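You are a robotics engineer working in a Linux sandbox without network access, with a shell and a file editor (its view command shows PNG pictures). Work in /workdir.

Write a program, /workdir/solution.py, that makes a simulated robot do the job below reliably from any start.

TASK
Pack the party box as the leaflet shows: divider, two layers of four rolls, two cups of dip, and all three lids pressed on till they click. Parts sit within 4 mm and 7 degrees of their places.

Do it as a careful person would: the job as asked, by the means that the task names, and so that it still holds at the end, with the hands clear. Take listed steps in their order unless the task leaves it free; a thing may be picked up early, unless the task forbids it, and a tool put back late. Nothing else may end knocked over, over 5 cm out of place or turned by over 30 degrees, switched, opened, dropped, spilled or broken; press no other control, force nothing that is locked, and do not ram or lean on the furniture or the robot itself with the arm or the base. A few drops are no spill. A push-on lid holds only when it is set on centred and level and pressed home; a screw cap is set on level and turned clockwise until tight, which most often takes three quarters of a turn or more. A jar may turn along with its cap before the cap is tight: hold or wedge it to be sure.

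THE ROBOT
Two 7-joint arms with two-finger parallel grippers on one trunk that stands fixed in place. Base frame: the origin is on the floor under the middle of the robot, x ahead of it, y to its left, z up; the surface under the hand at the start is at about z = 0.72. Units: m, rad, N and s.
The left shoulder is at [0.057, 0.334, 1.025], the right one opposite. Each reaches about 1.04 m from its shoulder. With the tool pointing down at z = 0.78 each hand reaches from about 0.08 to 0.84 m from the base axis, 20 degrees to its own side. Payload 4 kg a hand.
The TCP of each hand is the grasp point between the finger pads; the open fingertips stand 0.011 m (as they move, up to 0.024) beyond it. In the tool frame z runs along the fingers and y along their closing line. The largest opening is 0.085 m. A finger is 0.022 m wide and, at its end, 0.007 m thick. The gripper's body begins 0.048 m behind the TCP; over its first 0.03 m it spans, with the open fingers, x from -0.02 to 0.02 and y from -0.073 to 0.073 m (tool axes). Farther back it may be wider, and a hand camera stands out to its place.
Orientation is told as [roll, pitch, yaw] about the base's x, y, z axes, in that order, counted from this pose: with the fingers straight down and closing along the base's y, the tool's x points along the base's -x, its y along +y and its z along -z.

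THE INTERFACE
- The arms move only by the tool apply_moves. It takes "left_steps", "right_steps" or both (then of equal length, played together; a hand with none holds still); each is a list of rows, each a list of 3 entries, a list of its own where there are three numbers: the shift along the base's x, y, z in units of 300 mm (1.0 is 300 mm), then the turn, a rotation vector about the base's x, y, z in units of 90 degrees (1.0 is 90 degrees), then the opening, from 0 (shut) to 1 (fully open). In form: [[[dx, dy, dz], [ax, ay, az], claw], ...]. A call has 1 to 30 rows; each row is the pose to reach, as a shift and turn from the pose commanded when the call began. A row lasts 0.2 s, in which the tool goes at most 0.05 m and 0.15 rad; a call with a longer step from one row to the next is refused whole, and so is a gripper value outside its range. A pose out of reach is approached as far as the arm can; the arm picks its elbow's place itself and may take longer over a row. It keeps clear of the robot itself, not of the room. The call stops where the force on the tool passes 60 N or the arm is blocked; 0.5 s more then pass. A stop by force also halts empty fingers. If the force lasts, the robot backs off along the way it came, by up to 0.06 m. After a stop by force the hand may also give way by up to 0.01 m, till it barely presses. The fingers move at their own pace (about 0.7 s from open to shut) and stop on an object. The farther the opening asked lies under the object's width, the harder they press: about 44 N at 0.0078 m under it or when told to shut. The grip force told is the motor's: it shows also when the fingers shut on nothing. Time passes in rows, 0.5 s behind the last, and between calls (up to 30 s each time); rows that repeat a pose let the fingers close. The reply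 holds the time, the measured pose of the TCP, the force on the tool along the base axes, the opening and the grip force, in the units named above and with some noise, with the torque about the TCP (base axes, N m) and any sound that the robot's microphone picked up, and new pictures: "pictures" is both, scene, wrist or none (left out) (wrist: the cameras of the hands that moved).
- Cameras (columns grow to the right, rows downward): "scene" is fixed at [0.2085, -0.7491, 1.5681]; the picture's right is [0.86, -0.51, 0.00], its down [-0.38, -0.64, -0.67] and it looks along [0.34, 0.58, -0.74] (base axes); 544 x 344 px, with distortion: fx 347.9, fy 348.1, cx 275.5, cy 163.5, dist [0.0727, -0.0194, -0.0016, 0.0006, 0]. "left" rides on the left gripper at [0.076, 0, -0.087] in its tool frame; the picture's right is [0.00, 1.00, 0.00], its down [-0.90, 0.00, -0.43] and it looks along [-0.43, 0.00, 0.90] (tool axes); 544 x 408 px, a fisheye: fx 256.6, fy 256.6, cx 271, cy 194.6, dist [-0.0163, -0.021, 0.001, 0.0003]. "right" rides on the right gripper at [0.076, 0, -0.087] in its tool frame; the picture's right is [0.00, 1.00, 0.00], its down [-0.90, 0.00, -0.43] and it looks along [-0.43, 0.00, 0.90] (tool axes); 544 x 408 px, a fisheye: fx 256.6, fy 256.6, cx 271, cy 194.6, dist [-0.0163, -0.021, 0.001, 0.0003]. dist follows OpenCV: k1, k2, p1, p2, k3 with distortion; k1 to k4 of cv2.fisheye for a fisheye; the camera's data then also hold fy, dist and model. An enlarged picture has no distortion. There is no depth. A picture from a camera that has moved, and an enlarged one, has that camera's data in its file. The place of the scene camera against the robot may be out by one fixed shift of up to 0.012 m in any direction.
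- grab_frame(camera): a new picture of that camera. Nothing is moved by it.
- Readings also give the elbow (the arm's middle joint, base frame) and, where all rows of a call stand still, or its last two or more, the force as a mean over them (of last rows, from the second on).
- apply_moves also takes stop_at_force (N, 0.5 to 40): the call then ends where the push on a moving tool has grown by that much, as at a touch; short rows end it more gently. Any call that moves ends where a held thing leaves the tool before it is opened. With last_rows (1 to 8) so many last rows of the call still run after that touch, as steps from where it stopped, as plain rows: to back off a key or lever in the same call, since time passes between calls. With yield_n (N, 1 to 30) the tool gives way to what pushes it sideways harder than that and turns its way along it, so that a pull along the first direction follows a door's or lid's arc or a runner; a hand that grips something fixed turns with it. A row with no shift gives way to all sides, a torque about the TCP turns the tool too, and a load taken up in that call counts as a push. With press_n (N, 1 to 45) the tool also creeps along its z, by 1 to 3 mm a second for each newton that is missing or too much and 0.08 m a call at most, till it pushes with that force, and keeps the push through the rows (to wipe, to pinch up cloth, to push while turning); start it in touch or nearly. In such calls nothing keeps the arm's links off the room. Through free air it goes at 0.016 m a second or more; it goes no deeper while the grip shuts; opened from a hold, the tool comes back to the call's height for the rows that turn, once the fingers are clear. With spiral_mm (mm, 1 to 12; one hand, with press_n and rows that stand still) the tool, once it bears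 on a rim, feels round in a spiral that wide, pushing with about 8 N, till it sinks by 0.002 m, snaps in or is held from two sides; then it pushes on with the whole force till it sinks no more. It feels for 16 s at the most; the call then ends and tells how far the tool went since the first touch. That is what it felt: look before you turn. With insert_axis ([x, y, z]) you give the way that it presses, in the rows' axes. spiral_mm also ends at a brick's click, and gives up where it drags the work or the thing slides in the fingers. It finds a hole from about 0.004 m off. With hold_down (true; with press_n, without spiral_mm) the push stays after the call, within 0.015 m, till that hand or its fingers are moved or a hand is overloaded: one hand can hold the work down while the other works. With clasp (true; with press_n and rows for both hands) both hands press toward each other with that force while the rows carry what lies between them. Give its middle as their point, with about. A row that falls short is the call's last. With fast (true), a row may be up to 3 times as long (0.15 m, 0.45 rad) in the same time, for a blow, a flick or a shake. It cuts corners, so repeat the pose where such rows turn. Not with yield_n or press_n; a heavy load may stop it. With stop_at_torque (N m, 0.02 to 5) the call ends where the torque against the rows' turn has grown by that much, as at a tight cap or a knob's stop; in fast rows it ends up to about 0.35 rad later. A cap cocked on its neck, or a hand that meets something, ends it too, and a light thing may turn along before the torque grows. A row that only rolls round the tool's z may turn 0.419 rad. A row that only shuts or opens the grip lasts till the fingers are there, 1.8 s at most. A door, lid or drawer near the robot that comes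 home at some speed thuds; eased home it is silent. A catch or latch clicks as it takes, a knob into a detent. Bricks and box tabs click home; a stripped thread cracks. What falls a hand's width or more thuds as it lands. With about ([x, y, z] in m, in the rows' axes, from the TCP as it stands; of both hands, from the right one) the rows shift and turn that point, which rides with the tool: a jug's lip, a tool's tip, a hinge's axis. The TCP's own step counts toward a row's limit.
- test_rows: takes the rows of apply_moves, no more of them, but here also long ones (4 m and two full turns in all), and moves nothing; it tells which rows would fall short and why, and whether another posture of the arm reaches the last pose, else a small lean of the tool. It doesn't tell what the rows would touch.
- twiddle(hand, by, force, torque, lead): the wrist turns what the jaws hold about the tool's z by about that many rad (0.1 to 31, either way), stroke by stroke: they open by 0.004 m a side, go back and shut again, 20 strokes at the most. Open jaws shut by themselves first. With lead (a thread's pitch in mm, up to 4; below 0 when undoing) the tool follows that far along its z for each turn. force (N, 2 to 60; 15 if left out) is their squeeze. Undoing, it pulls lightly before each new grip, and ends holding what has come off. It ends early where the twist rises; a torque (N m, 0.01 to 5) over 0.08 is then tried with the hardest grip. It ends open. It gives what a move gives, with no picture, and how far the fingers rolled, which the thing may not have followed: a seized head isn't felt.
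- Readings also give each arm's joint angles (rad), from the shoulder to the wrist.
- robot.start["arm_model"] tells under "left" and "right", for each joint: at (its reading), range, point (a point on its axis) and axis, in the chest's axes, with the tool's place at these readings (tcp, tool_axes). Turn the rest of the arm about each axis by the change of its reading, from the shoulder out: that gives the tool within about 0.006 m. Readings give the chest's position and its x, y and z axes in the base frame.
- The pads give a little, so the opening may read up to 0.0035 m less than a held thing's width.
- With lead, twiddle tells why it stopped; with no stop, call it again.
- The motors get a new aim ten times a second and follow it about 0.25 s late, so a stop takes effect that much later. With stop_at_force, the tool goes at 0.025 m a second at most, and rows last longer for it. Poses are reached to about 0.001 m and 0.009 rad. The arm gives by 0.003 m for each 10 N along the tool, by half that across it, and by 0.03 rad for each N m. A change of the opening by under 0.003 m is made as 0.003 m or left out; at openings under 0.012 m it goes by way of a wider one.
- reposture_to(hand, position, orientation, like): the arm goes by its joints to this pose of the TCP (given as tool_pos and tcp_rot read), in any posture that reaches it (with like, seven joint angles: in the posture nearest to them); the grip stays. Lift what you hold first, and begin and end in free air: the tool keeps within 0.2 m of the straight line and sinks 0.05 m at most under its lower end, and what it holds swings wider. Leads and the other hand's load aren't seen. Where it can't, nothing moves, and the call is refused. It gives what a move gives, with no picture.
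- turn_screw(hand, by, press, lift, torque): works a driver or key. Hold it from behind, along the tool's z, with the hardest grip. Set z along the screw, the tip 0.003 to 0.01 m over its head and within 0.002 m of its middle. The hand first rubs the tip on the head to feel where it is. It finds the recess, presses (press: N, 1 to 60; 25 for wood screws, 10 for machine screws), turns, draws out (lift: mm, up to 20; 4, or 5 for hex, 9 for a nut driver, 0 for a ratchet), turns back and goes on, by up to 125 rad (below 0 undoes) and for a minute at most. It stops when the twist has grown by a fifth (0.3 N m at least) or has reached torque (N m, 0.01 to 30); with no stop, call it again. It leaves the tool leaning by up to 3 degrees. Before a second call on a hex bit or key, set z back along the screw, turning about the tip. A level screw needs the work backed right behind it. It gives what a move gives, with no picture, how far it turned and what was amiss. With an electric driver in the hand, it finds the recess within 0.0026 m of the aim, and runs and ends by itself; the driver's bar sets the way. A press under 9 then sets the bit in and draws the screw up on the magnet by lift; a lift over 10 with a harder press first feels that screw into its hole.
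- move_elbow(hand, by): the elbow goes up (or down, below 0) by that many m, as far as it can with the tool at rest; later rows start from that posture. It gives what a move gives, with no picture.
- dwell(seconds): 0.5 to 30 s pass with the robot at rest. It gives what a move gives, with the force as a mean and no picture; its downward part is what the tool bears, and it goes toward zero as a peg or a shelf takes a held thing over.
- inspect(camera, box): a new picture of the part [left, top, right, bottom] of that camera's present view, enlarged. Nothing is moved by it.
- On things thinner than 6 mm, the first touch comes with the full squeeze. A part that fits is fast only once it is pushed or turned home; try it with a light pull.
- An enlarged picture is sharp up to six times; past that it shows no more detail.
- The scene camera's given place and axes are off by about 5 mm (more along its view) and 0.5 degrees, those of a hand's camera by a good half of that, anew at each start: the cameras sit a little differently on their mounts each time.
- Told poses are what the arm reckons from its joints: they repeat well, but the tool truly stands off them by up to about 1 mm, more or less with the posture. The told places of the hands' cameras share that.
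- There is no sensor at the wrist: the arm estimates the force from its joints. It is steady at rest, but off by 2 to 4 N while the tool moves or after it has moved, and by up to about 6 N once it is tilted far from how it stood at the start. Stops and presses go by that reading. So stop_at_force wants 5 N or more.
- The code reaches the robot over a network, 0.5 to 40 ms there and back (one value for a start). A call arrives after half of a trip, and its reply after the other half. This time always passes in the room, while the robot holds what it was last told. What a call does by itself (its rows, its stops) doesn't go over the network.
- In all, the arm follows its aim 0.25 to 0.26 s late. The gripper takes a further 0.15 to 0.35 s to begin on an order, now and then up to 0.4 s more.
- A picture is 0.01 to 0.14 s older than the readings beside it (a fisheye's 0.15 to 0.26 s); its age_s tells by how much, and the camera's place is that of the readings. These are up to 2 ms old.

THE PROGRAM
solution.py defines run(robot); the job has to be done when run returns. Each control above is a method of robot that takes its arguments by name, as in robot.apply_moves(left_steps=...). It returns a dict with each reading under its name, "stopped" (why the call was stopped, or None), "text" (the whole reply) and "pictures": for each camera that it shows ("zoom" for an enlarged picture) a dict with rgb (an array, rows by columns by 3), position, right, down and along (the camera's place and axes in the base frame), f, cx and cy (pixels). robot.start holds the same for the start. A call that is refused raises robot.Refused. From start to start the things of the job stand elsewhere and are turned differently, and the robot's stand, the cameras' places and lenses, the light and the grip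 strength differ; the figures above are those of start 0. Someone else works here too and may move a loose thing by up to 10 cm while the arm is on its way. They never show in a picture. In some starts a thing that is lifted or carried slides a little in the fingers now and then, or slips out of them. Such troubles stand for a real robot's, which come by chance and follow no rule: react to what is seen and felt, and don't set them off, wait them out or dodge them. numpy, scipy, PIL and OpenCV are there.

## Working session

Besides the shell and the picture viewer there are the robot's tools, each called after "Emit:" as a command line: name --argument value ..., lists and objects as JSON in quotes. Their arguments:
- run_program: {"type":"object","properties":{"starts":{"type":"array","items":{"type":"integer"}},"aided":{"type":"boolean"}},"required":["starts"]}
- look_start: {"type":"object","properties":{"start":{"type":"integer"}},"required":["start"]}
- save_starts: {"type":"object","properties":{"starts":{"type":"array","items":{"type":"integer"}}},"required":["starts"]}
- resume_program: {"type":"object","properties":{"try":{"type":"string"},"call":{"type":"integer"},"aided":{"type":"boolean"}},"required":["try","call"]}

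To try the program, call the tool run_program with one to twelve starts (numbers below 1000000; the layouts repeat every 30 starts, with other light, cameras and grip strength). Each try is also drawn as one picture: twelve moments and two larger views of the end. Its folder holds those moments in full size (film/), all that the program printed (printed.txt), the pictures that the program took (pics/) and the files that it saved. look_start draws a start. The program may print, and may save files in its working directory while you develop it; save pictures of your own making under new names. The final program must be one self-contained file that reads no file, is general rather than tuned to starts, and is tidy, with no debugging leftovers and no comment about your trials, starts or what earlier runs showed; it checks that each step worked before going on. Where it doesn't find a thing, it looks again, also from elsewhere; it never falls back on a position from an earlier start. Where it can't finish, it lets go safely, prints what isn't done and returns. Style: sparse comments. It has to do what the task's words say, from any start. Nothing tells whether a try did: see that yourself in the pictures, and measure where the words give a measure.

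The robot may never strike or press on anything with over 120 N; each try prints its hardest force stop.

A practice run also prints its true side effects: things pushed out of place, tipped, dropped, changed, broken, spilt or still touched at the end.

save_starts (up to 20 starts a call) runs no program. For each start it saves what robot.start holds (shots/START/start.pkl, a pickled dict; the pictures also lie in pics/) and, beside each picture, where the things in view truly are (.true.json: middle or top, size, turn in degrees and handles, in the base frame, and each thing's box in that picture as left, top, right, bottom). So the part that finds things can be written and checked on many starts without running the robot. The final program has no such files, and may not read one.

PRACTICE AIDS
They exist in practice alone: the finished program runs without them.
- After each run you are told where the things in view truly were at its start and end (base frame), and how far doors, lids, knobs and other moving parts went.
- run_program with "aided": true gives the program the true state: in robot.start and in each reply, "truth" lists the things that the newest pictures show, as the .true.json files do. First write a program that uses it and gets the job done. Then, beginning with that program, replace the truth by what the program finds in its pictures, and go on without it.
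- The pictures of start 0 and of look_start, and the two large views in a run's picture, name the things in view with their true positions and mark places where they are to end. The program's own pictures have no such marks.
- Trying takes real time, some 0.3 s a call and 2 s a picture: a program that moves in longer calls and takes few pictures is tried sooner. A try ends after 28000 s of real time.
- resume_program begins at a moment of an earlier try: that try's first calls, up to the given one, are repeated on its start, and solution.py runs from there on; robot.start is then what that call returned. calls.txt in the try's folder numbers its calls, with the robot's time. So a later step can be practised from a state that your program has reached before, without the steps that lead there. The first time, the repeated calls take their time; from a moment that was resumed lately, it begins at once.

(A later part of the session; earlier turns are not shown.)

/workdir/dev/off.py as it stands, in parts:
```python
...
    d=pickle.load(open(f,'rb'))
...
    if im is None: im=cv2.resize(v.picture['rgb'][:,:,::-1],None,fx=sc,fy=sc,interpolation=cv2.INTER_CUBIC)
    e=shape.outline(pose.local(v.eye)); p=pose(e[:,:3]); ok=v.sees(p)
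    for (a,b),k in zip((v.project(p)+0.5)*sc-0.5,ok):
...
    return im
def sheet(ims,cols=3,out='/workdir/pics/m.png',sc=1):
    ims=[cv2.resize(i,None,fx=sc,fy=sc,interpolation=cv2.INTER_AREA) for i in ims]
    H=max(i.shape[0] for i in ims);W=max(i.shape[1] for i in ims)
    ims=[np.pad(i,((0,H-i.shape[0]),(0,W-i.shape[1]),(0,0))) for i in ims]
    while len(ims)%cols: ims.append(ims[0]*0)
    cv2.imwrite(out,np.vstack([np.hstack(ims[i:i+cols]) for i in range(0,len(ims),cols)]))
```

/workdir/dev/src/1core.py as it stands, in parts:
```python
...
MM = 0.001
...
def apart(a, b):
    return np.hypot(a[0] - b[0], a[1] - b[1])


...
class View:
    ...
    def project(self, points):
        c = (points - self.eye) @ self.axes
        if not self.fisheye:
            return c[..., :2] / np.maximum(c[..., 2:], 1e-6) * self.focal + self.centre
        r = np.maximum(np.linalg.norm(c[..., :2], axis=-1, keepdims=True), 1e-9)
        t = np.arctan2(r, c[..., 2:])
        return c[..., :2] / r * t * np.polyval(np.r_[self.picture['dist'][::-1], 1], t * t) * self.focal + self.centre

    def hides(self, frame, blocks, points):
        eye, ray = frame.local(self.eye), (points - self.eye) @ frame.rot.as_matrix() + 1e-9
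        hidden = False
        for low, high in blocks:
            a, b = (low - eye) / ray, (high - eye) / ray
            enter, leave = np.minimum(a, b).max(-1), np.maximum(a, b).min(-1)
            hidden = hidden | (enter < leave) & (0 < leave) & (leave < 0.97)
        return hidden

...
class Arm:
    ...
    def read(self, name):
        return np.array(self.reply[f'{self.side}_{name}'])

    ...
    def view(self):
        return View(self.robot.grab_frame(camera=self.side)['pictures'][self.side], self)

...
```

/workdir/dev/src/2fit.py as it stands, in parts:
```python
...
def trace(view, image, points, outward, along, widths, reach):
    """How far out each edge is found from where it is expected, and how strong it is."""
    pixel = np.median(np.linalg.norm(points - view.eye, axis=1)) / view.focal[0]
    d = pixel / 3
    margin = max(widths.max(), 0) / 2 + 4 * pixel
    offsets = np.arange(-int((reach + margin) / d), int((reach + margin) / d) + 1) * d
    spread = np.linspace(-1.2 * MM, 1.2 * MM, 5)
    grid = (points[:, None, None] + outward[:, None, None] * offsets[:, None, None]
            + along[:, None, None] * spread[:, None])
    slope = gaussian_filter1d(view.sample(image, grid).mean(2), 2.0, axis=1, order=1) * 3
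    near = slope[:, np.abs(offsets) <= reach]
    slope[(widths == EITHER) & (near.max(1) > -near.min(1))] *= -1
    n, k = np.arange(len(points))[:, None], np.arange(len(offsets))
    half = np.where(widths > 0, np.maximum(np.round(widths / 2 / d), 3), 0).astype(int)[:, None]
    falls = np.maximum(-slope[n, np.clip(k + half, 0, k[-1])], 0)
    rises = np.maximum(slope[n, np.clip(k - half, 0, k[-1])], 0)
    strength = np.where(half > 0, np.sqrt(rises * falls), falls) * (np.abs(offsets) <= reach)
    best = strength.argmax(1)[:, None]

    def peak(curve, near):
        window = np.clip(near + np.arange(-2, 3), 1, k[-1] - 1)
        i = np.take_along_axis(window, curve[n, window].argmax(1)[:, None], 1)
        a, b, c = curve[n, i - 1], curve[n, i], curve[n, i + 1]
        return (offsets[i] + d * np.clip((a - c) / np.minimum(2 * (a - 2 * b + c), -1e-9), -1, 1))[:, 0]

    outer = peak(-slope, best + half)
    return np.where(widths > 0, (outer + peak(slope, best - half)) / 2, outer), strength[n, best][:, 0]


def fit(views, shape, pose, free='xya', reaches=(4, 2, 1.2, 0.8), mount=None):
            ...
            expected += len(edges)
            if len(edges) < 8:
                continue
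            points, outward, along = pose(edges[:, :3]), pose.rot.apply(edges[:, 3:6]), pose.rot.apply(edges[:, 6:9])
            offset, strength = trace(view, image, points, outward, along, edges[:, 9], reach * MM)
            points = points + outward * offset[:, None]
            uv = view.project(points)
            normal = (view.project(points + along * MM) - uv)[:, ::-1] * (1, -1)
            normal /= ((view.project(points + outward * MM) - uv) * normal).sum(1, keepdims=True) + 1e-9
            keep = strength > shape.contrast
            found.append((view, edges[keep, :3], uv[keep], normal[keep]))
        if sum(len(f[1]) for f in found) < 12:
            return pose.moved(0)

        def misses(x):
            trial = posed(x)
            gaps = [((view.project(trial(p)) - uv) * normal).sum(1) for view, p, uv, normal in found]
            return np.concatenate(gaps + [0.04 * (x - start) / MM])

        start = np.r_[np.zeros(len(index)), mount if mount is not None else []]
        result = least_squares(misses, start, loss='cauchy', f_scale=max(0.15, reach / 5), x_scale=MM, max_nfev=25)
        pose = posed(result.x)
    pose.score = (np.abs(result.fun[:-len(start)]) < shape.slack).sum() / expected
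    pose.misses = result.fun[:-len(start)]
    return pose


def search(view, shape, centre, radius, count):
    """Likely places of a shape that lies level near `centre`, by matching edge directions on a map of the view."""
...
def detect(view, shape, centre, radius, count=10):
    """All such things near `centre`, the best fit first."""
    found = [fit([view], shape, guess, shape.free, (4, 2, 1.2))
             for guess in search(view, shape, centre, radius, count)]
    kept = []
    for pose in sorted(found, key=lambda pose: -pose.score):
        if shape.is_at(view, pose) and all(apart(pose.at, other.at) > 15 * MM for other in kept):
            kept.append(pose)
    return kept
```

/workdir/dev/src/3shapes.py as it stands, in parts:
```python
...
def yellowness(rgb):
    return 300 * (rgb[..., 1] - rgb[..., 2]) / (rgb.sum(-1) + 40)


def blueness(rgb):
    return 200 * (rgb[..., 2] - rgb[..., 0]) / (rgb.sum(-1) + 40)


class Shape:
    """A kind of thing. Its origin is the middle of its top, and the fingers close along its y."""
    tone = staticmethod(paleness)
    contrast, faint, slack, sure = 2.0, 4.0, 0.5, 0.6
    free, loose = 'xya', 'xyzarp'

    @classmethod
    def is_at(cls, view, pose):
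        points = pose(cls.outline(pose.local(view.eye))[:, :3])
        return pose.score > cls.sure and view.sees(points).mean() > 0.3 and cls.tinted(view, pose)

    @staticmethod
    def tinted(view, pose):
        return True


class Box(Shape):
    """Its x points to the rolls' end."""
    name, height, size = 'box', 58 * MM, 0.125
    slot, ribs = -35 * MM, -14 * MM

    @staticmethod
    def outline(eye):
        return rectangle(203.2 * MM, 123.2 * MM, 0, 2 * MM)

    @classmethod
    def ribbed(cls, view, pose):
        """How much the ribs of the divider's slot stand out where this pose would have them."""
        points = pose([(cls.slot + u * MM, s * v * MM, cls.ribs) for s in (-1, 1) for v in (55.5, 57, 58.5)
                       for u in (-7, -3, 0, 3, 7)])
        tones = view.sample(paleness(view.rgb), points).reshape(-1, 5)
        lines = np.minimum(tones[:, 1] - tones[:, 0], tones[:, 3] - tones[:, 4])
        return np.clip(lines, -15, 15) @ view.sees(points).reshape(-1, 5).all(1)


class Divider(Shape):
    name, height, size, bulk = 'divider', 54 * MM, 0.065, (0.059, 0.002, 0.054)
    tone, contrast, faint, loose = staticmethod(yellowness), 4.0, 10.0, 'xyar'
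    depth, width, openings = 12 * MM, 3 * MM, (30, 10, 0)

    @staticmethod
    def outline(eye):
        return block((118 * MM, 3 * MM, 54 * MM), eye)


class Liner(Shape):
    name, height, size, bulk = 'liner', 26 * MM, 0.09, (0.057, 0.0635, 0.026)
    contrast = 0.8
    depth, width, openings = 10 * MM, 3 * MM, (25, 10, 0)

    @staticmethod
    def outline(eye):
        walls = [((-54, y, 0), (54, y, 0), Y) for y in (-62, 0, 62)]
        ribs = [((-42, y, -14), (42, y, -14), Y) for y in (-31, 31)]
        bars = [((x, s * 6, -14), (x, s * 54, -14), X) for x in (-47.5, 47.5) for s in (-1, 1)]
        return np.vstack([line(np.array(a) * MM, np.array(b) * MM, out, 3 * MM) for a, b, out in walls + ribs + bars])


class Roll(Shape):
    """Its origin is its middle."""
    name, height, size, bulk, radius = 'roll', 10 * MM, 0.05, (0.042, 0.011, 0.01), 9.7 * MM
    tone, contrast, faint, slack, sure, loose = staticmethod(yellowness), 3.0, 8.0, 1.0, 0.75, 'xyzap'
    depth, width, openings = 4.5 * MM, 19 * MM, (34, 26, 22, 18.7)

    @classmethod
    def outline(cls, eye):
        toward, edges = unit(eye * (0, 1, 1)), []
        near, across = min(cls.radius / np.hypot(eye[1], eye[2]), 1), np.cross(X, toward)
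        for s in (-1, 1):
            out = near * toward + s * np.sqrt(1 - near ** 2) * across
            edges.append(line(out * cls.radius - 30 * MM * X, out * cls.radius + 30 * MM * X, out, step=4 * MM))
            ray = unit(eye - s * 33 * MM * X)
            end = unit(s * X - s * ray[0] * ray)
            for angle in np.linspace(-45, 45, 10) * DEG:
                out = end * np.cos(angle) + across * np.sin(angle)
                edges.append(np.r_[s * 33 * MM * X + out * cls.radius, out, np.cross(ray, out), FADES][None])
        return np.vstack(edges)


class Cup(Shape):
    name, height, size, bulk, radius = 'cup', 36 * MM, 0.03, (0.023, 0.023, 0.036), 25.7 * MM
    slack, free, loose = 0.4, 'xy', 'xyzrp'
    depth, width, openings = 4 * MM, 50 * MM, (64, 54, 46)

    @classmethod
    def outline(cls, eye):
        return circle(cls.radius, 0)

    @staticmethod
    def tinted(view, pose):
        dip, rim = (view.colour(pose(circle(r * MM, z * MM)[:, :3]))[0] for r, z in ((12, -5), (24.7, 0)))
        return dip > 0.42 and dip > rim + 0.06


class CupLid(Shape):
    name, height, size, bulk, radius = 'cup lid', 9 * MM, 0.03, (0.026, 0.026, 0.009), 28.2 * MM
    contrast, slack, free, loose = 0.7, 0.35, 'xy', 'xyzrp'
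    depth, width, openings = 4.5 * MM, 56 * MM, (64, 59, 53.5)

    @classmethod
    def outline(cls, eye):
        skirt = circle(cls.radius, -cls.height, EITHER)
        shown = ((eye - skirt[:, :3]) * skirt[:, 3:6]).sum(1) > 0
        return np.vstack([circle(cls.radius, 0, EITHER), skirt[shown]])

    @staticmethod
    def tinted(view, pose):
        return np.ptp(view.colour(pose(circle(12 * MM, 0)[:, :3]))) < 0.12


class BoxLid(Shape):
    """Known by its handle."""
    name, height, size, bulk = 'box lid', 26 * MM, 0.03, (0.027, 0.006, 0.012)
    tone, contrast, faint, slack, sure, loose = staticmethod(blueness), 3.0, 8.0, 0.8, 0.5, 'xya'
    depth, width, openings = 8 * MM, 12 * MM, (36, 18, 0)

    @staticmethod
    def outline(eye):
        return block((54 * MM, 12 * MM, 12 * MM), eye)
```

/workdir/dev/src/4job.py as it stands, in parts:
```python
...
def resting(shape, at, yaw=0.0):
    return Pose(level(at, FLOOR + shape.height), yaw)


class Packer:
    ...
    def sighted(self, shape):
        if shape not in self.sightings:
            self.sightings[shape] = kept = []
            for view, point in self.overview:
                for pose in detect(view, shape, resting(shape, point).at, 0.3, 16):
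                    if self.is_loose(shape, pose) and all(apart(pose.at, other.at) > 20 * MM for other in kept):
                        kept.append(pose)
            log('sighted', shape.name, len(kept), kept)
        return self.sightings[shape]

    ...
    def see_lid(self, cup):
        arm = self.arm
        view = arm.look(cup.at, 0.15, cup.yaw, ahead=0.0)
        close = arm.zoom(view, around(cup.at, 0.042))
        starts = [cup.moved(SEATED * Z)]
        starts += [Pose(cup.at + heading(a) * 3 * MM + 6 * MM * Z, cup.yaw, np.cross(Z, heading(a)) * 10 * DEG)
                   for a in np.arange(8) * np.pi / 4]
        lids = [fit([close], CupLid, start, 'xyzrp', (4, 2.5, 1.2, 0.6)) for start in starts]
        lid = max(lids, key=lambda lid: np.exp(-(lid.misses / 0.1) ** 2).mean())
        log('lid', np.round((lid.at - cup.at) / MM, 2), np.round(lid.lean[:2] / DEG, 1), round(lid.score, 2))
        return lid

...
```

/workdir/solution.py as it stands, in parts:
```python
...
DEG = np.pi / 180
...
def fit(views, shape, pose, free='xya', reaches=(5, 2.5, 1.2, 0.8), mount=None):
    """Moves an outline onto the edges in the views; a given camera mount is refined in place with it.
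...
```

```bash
Pose.__repr__ = lambda p: f'[{p.at[0]*1e3:.1f} {p.at[1]*1e3:.1f} {p.at[2]*1e3:.1f} a{p.yaw/DEG:.1f}' + (f' l{p.lean[0]/DEG:.1f},{p.lean[1]/DEG:.1f}' if p.tilt else '') + f' s{p.score:.2f}]'
_n, _last = [0], [None]
_log = open('log.txt', 'w')
def log(*a):
    print(f'{_n[0]:03d}', *a, file=_log, flush=True)
    if a[0] == 'CHECK' and _last[0]: truth(_last[0], a[1])
def truth(t, name):
    b = [x for x in t if x['name'] == 'party box']
    if not b: return
    box = Pose(level(b[0]['centre'], RIM), (b[0]['yaw'] + 180) * DEG); out = []
    for x in t:
        c = box.local(np.array(x['centre']))
        if name in x['name'] and abs(c[0]) < 0.11 and abs(c[1]) < 0.07: out.append(f"({c[0]*1e3:.0f} {c[1]*1e3:.0f} {c[2]*1e3:.0f} a{wrap(x['yaw']*DEG-box.yaw, np.pi/2)/DEG:.0f} t{x['tilt']})")
    print('       true', *out, file=_log, flush=True)
def keep(view, arm, tag):
    _n[0] += 1; name = f'{_n[0]:03d}{tag}_{sys._getframe(2).f_code.co_name if sys._getframe(2).f_code.co_name != "look" else sys._getframe(3).f_code.co_name}'
    pic = dict(view.picture); ok, png = cv2.imencode('.png', pic.pop('rgb')[:, :, ::-1]); open(name + '.png', 'wb').write(png.tobytes())
    pickle.dump(dict(picture=pic, pos=arm.pos, rot=arm.rot.as_quat(), width=arm.width, mount=arm.mount.copy(), truth=_last[0],
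                     load=arm.load and (arm.load.__name__, arm.carried().at, arm.carried().rot.as_quat())), open(name + '.pkl', 'wb'))
def _view(self):
    o = self.robot.grab_frame(camera=self.side); v = View(o['pictures'][self.side], self); _last[0] = o.get('truth'); keep(v, self, self.side[0]); return v
Arm.view = _view
_zoom = Arm.zoom
def _z(self, wide, points):
    v = _zoom(self, wide, points); keep(v, self, self.side[0] + 'z'); return v
Arm.zoom = _z
SKIP = ()
def skip(name): return any(name.startswith(s) for s in SKIP)
E
cat > dev/off.py <<'E'
import pickle,glob,types,os,sys,time
src=''.join(open(f).read() for f in sorted(glob.glob('/workdir/dev/src/[1-4]*.py')))
exec(compile(src,'src','exec'),globals())
np.set_printoptions(suppress=True, linewidth=200)
Pose.__repr__ = lambda p: f'[{p.at[0]*1e3:.2f} {p.at[1]*1e3:.2f} {p.at[2]*1e3:.2f} a{p.yaw/DEG:.2f}' + (f' l{p.lean[0]/DEG:.1f},{p.lean[1]/DEG:.1f}' if p.tilt else '') + f' s{p.score:.2f}]'
def log(*a): pass
def path(run,n): return glob.glob(f'/workdir/runs/{run:03d}_*/{n:03d}[lr]*.pkl')[0]
def load(f,n=None,mount=None):
    if n is not None: f=path(f,n)
    d=pickle.load(open(f,'rb'))
    if 'tcp' in d: d.update(pos=d['tcp'],rot=(Rot.from_quat(d['tool'])*DOWN.inv()).as_quat(),width=d['opening'],load=None)
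    else: d['picture']['rgb']=cv2.imread(f[:-4]+'.png')[:,:,::-1]
    L=d['load']; held=L and Pose.of(L[1],Rot.from_quat(L[2]))
    a=types.SimpleNamespace(pos=d['pos'],rot=Rot.from_quat(d['rot']),width=d['width'],mount=d['mount'] if mount is None else mount,load=L and globals()[L[0]],carried=lambda:held)
    v=View(d['picture'],a); v.truth=d['truth']; v.name=os.path.basename(f)[:-4]; v.held=held; v.used=a.mount; return v
def things(v, name): return [t for t in v.truth if name in t['name']]
def draw(v,shape,pose,sc=1,im=None):
    if im is None: im=cv2.resize(v.picture['rgb'][:,:,::-1],None,fx=sc,fy=sc,interpolation=cv2.INTER_CUBIC)
    e=shape.outline(pose.local(v.eye)); p=pose(e[:,:3]); ok=v.sees(p)
    for (a,b),k in zip((v.project(p)+0.5)*sc-0.5,ok):
        if abs(a)+abs(b)<1e4: cv2.circle(im,(int(a*8),int(b*8)),7,(0,255,0) if k else (255,0,255),-1,cv2.LINE_AA,3)
    return im
def sheet(ims,cols=3,out='/workdir/pics/m.png',sc=1):
    ims=[cv2.resize(i,None,fx=sc,fy=sc,interpolation=cv2.INTER_AREA) for i in ims]
    H=max(i.shape[0] for i in ims);W=max(i.shape[1] for i in ims)
    ims=[np.pad(i,((0,H-i.shape[0]),(0,W-i.shape[1]),(0,0))) for i in ims]
    while len(ims)%cols: ims.append(ims[0]*0)
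    cv2.imwrite(out,np.vstack([np.hstack(ims[i:i+cols]) for i in range(0,len(ims),cols)]))
E
cat > dev/build.sh <<'E'
cd /workdir; cat dev/src/[1-4]*.py dev/dbg.py > solution.py; echo "$1" >> solution.py; python -m py_compile solution.py
E
cat > dev/p.py <<'E'
import sys,glob,subprocess
# p.py run cols scale n n n ...
r=int(sys.argv[1]); fs=[glob.glob(f'/workdir/runs/{r:03d}_*/{int(n):03d}[lr]*.png')[0] for n in sys.argv[4:]]
subprocess.run(['python','/workdir/dev/m.py','/workdir/pics/m.png',sys.argv[2],sys.argv[3]]+fs)
E
python - <<'E'
exec(open('/workdir/dev/off.py').read())
d='runs/015_start0/'
for n,c,shapes in (('001_r_survey',(.55,-.25),(Box,Divider,Liner,BoxLid,Roll,Cup,CupLid)),('007_r_find',(.5,-.5),(Divider,BoxLid)),('014_r_find',(.66,-.35),(Liner,)),('027_l_find',(.55,.1),(Roll,Cup,CupLid))):
    v=load(d+n+'.pkl')
    for S in shapes:
        t=time.time(); r=detect(v,S,resting(S,c).at,0.3 if 'surv' in n else 0.17,16 if 'surv' in n else 10); print(n,S.name,round(time.time()-t,1),r)
for d,ns,b in (('runs/015_start0/',['00%d_r_cal'%i for i in range(2,7)],Pose([.578,-.147,RIM],96*DEG)),('runs/020_start3/',['00%d_l_cal'%i for i in range(2,7)],Pose([.384,-.1305,RIM],90*DEG))):
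    vs=[load(d+n+'.pkl') for n in ns]; m=np.zeros(6); b=fit(vs,Box,b,'xya',(7,5,3,1.5,.8),m); print(b,np.round(m*1e3,1),[[round(Box.ribbed(v,Pose(b.at,b.yaw+t))) for v in vs] for t in (0,np.pi)])
E
```

```text
001_r_survey box 1.5 [[578.12 -144.31 782.00 a96.32 s0.97], [581.50 -174.82 782.00 a96.31 s0.66]]
001_r_survey divider 0.8 []
001_r_survey liner 1.4 [[668.37 -345.88 750.00 a179.67 s0.77], [667.64 -496.54 750.00 a179.86 s0.71], [667.85 -434.66 750.00 a-0.21 s0.65]]
001_r_survey box lid 0.7 [[505.15 -387.77 750.00 a90.16 s0.75]]
001_r_survey roll 0.7 []
001_r_survey cup 0.6 []
001_r_survey cup lid 0.7 []
007_r_find divider 0.5 []
007_r_find box lid 0.4 []
014_r_find liner 0.7 [[667.77 -346.65 750.00 a-0.11 s0.88], [667.25 -497.55 750.00 a-0.19 s0.67], [667.53 -435.41 750.00 a-0.23 s0.64], [667.67 -408.78 750.00 a-0.14 s0.62]]
027_l_find roll 0.4 [[668.10 222.99 734.00 a0.53 s1.00], [668.44 166.86 734.00 a178.95 s1.00], [668.65 111.05 734.00 a178.57 s1.00], [559.06 167.18 734.00 a0.06 s0.96], [559.05 222.70 734.00 a179.93 s0.91], [559.28 111.62 734.00 a0.41 s0.89]]
027_l_find cup 0.4 [[469.70 196.39 760.00 a0.00 s0.64]]
027_l_find cup lid 0.4 [[468.25 124.21 733.00 a0.00 s0.77], [468.35 51.09 733.00 a0.00 s0.73]]
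[577.29 -146.34 782.00 a96.27 s0.95] [1.4 1.  2.4 3.7 0.2 0.3] [[90, 90, 90, 90, 90], [4, -9, -4, -5, -8]]
[384.02 -130.57 782.00 a90.18 s0.96] [ 1.8 -0.2  6.5  9.   2.3 -1. ] [[90, 90, 90, 90, 90], [-16, -15, -10, -1, -9]]
```

```bash
cd /workdir; python - <<'E'
exec(open('/workdir/dev/off.py').read())
d='runs/015_start0/'; ims=[]
for n,c,S,yaw in (('007_r_find',(.5055,-.5385),Divider,0),('001_r_survey',(.5055,-.537),Divider,0),('007_r_find',(.505,-.388),BoxLid,90)):
    v=load(d+n+'.pkl'); g=resting(S,c,yaw*DEG); print(search(v,S,g.at,.17,3)); p=fit([v],S,g,'xya',(4,2,1.2)); print(p,np.round(p.misses[::3],1))
    u=(v.project(p.at)*3).astype(int); t=cv2.cvtColor(cv2.resize(np.clip(S.tone(v.rgb)*2+60,0,255).astype(np.uint8),None,fx=3,fy=3),8)
    ims+=[i[max(0,u[1]-250):u[1]+250,u[0]-130:u[0]+130] for i in (draw(v,S,p,3),t)]
sheet(ims,6)
E
```

```text
[[504.00 -538.50 778.00 a0.00 s0.00], [516.00 -538.50 778.00 a0.00 s0.00], [502.50 -684.00 778.00 a5.00 s0.00]]
[502.86 -538.74 778.00 a0.52 s0.41] [-1.8 -1.8 -1.8 -1.6 -1.4 -1.8 -1.9 -1.2 -1.  -0.6 -0.6 -0.8 -1.  -0.3 -0.6 -1.3 -0.8 -0.8 -0.9 -0.8 -0.7 -0.9 -1.2 -1.4 -0.3 -0.2  0.1  0.1  0.3 -0.1  0.1  0.2 -0.1 -0.4 -0.5  0.   0.2  0.2 -0.
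 -0.4 -0. ]
[[504.00 -543.00 778.00 a0.00 s0.00], [397.50 -667.50 778.00 a90.00 s0.00], [382.50 -654.00 778.00 a67.50 s0.00]]
[503.42 -542.36 778.00 a-0.31 s0.45] [-1.9 -2.6  2.5  1.5 -2.5 -2.3 -2.5 -2.5 -2.5 -2.5  1.5  1.5 -2.5 -2.5  0.   0.   0.3  0.1  0.  -0.3 -0.3 -0.2 -0.1 -0.2  0.2  0.2  0.1 -2.2 -2.3 -0.1 -1.  -1.6 -1.6 -2.4 -2.6 -2.6 -0.3  0.3  0.1
 -0.2 -0.8 -1.4]
[[583.00 -287.50 750.00 a0.00 s0.00], [512.50 -394.00 750.00 a85.00 s0.00], [458.50 -547.00 750.00 a0.00 s0.00]]
[505.07 -387.79 750.00 a90.36 s0.64] [-0.7  0.   0.  -0.  -0.1 -0.1 -0.3 -0.5  0.2 -0.1  0.5  0.4  0.2]
```

View /workdir/pics/m.png

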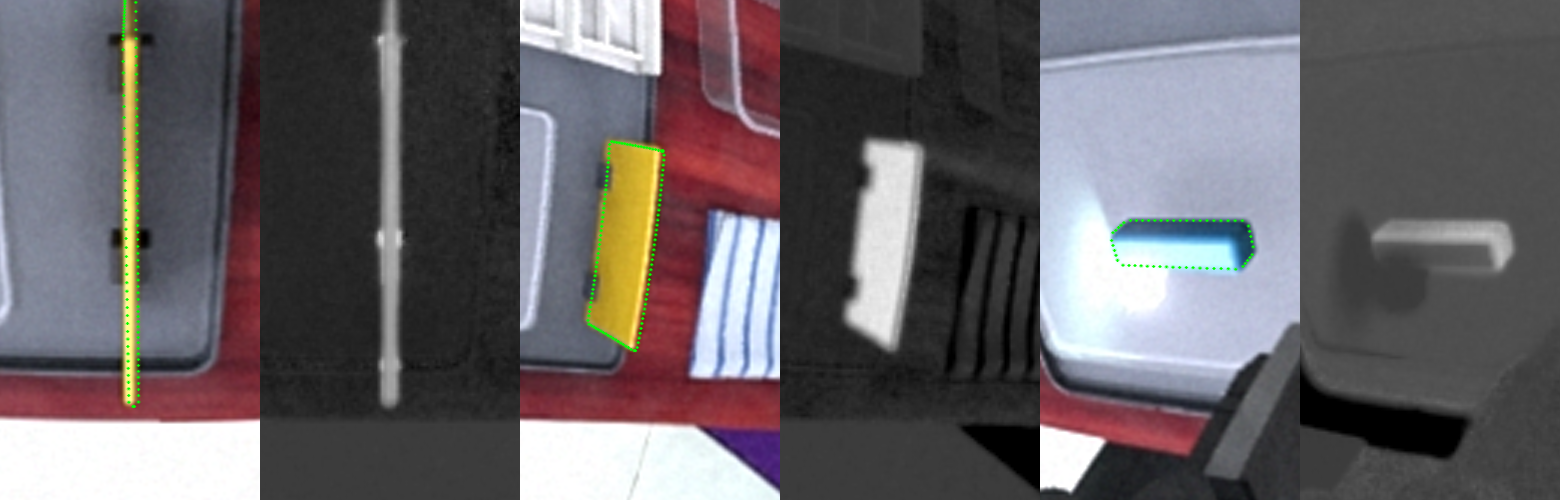

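```bash
cd /workdir; python - <<'E'
s=open('dev/src/2fit.py').read()
s=s.replace("""    pixel = np.median(np.linalg.norm(points - view.eye, axis=1)) / view.focal[0]
    d = pixel / 3
""","""    pixel = view.pixel(points)
    d, reach = pixel / 3, max(reach, 1.2 * pixel)
""")
s=s.replace("""            normal /= ((view.project(points + outward * MM) - uv) * normal).sum(1, keepdims=True) + 1e-9
""","""            normal /= ((view.project(points + outward * MM) - uv) * normal).sum(1, keepdims=True) + 1e-9
            normal /= shape.slack + shape.blur * view.pixel(points) / MM
""")
s=s.replace("f_scale=max(0.15, reach / 5)","f_scale=max(0.5, reach / 3)").replace("< shape.slack).sum()","< 1).sum()").replace("0.04 * (x - start) / MM","0.08 * (x - start) / MM")
s=s.replace("all(apart(pose.at, other.at) > 15 * MM for other in kept)","all(apart(pose.at, other.at) > shape.spacing for other in kept)")
open('dev/src/2fit.py','w').write(s)
c=open('dev/src/1core.py').read()
c=c.replace("    def hides(self",'''    def pixel(self, points):
        return np.median(np.linalg.norm(points - self.eye, axis=-1)) / self.focal[0]

    def hides(self''')
open('dev/src/1core.py','w').write(c)
s=open('dev/src/3shapes.py').read()
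s=s.replace("return 300 * (rgb[..., 1] - rgb[..., 2]) / (rgb.sum(-1) + 40)","return rgb[..., 1] - rgb[..., 2]")
s=s.replace("contrast, faint, slack, sure = 2.0, 4.0, 0.5, 0.6","contrast, faint, sure = 2.0, 4.0, 0.6\n    slack, blur, spacing = 0.25, 0.4, 45 * MM")
s=s.replace("    slot, ribs = -35 * MM, -14 * MM","    spacing, slot, ribs = 0.11, -35 * MM, -14 * MM")
s=s.replace("tone, contrast, faint, loose = staticmethod(yellowness), 4.0, 10.0, 'xyar'","tone, contrast, faint, blur, loose = staticmethod(yellowness), 2.5, 6.0, 1.0, 'xyar'")
s=s.replace("    contrast = 0.8\n","    contrast, spacing = 0.8, 0.11\n")
s=s.replace("tone, contrast, faint, slack, sure, loose = staticmethod(yellowness), 3.0, 8.0, 1.0, 0.75, 'xyzap'","tone, contrast, faint, sure, loose = staticmethod(yellowness), 1.5, 5.0, 0.75, 'xyzap'\n    slack, blur, spacing = 0.7, 0.6, 18 * MM")
s=s.replace("slack, free, loose = 0.4, 'xy', 'xyzrp'","free, loose = 'xy', 'xyzrp'").replace("contrast, slack, free, loose = 0.7, 0.35, 'xy', 'xyzrp'","contrast, free, loose = 0.7, 'xy', 'xyzrp'")
s=s.replace("return 200 * (rgb[..., 2] - rgb[..., 0]) / (rgb.sum(-1) + 40)","return rgb[..., 2] - rgb[..., 0]").replace("3.0, 8.0, 0.8, 0.5, 'xya'","2.0, 6.0, 0.8, 0.5, 'xya'")
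open('dev/src/3shapes.py','w').write(s)
j=open('dev/src/4job.py').read()
j=j.replace("> 20 * MM for other in kept","> shape.spacing for other in kept").replace("np.exp(-(lid.misses / 0.1) ** 2)","np.exp(-(lid.misses / 0.4) ** 2)")
open('dev/src/4job.py','w').write(j)
E
python - <<'E'
exec(open('/workdir/dev/off.py').read())
d='runs/015_start0/'
for n,c,shapes in (('001_r_survey',(.55,-.25),(Box,Divider,Liner,BoxLid)),('001_r_survey',(.55,.1),(Roll,Cup,CupLid)),('007_r_find',(.5,-.5),(Divider,BoxLid)),('014_r_find',(.66,-.35),(Liner,)),('027_l_find',(.55,.1),(Roll,Cup,CupLid))):
    v=load(d+n+'.pkl')
    for S in shapes:
        r=detect(v,S,resting(S,c).at,0.3 if 'surv' in n else 0.17,16 if 'surv' in n else 10); print(n,S.name,r)
E
bash dev/build.sh "SKIP=('liner','roll')
def _bl(self):
    a=self.arm; t=[x for x in a.robot.start['truth'] if 'lid' in x['name'] and 'box' in x['name']]; c=np.array([.505,-.388,.735])
    for h,y,ah in ((.19,180,.03),(.19,90,.05),(.3,180,0)):
        v=a.look(c,h,y*DEG,ah); a.zoom(v,around(c+(.05,-.09,0),.03)); a.zoom(v,around(c+(-.05,-.09,0),.03)); a.zoom(v,around(c+(0,0,.01),.04))
Packer.box_lid=_bl"
```

```text
001_r_survey box [[578.12 -144.35 782.00 a96.31 s1.00]]
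001_r_survey divider [[504.53 -539.77 778.00 a0.02 s0.90]]
001_r_survey liner [[668.40 -345.85 750.00 a179.63 s0.95], [667.71 -496.56 750.00 a179.88 s0.86]]
001_r_survey box lid [[504.29 -387.95 750.00 a89.68 s1.00], [527.30 -226.97 750.00 a95.35 s0.68]]
001_r_survey roll [[670.29 167.36 734.00 a178.26 s0.95], [562.14 168.67 734.00 a1.80 s0.85], [562.05 224.12 734.00 a1.95 s0.85], [562.59 280.29 734.00 a2.18 s0.85], [670.58 218.77 734.00 a168.01 s0.84], [562.11 113.21 734.00 a1.55 s0.83], [669.69 112.41 734.00 a1.98 s0.81]]
001_r_survey cup []
001_r_survey cup lid [[468.59 51.67 733.00 a0.00 s0.71]]
007_r_find divider [[503.53 -538.16 778.00 a-0.03 s1.00]]
007_r_find box lid [[504.67 -387.50 750.00 a90.91 s0.77], [436.56 -508.47 750.00 a89.39 s0.52]]
014_r_find liner [[667.77 -346.63 750.00 a-0.12 s0.94], [667.25 -497.54 750.00 a-0.20 s0.82]]
027_l_find roll [[668.51 222.83 734.00 a1.35 s1.00], [668.70 167.15 734.00 a0.02 s1.00], [668.86 111.52 734.00 a0.07 s1.00], [559.19 167.07 734.00 a0.00 s0.89], [559.36 111.52 734.00 a0.32 s0.89], [558.97 222.52 734.00 a179.67 s0.89], [558.70 277.96 734.00 a0.25 s0.87]]
027_l_find cup [[469.67 196.38 760.00 a0.00 s0.79]]
027_l_find cup lid [[468.33 51.06 733.00 a0.00 s0.82], [468.25 124.21 733.00 a0.00 s0.81]]
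```

Emit:
run_program --starts '[0]' --aided true

```text
start 0: the program ran to its end; ended at 111 s after 53 calls; force stops 0; side effects: none; picture: runs/021_start0/film.png
truly, at the start (base frame, m): party box middle [0.577, -0.145, 0.751], turned -84.0 degrees; divider middle [0.505, -0.537, 0.751], turned -90.0 degrees; fluted liner middle [0.668, -0.345, 0.737], turned -90.0 degrees; fried party roll middle [0.667, 0.275, 0.734], turned 0.0 degrees; fried party roll middle [0.667, 0.22, 0.734], turned 0.0 degrees; fried party roll middle [0.667, 0.165, 0.734], turned 0.0 degrees; fried party roll middle [0.667, 0.11, 0.734], turned 0.0 degrees; fluted liner middle [0.668, -0.495, 0.737], turned -90.0 degrees; fried party roll middle [0.56, 0.275, 0.734], turned 0.0 degrees; fried party roll middle [0.56, 0.22, 0.734], turned 0.0 degrees; fried party roll middle [0.56, 0.165, 0.734], turned 0.0 degrees; fried party roll middle [0.56, 0.11, 0.734], turned 0.0 degrees; dip cup middle [0.468, 0.269, 0.742], turned -90.0 degrees; dip cup middle [0.468, 0.196, 0.742], turned -90.0 degrees; cup lid middle [0.468, 0.123, 0.728], turned -90.0 degrees; cup lid middle [0.468, 0.05, 0.728], turned -90.0 degrees
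truly, at the end (base frame, m): party box middle [0.577, -0.145, 0.751], turned -84.0 degrees; divider middle [0.505, -0.537, 0.751], turned -90.0 degrees; fluted liner middle [0.668, -0.345, 0.737], turned -90.0 degrees; fried party roll middle [0.667, 0.275, 0.734], turned 0.0 degrees; fried party roll middle [0.667, 0.22, 0.734], turned 0.0 degrees; fried party roll middle [0.667, 0.165, 0.734], turned 0.0 degrees; fried party roll middle [0.667, 0.11, 0.734], turned 0.0 degrees; fluted liner middle [0.668, -0.495, 0.737], turned -90.0 degrees; fried party roll middle [0.56, 0.275, 0.734], turned 0.0 degrees; fried party roll middle [0.56, 0.22, 0.734], turned 0.0 degrees; fried party roll middle [0.56, 0.165, 0.734], turned 0.0 degrees; fried party roll middle [0.56, 0.11, 0.734], turned 0.0 degrees; dip cup middle [0.468, 0.269, 0.742], turned -90.0 degrees; dip cup middle [0.468, 0.196, 0.742], turned -90.0 degrees; cup lid middle [0.468, 0.123, 0.728], turned -90.0 degrees; cup lid middle [0.468, 0.05, 0.728], turned -90.0 degrees
Stopped: no box to be found. Not done: finding the box, divider, liner 1, roll 1 of layer 1, roll 2 of layer 1, roll 3 of layer 1, roll 4 of layer 1, liner 2, roll 1 of layer 2, roll 2 of layer 2, roll 3 of layer 2, roll 4 of layer 2, cup 1, cup 2, cup lid 1, cup lid 2, box lid
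```

```bash
cd /workdir; cat runs/021_start0/log.txt | cut -c1-200
```

```text
000 == finding the box 0.0
000 sighted box 0 []
001 sighted box 1 [[577.7 -144.3 782.0 a96.3 s1.00]]
002 search box 0.19 [577.4 -143.8 782.0 a96.3 s0.50] []
004 search box 0.19 [577.5 -143.7 782.0 a96.3 s0.50] []
006 search box 0.19 [577.6 -144.0 782.0 a96.3 s0.50] []
009 sighted box 1 [[577.6 -144.1 782.0 a96.3 s1.00]]
010 search box 0.19 [577.8 -144.1 782.0 a96.2 s0.53] []
012 search box 0.19 [578.6 -143.9 782.0 a96.3 s0.50] []
014 search box 0.19 [577.7 -143.9 782.0 a96.2 s0.50] []
017 sighted box 2 [[508.8 235.6 782.0 a-0.1 s0.67], [578.3 -144.4 782.0 a96.3 s1.00]]
018 search box 0.19 [505.7 231.4 782.0 a-0.4 s0.12] []
019 search box 0.34 [512.1 227.0 782.0 a-2.8 s0.14] []
020 search box 0.19 [577.6 -143.9 782.0 a96.2 s0.50] []
022 search box 0.19 [577.6 -143.6 782.0 a96.2 s0.50] []
024 search box 0.19 [577.4 -143.8 782.0 a96.3 s0.50] []
```

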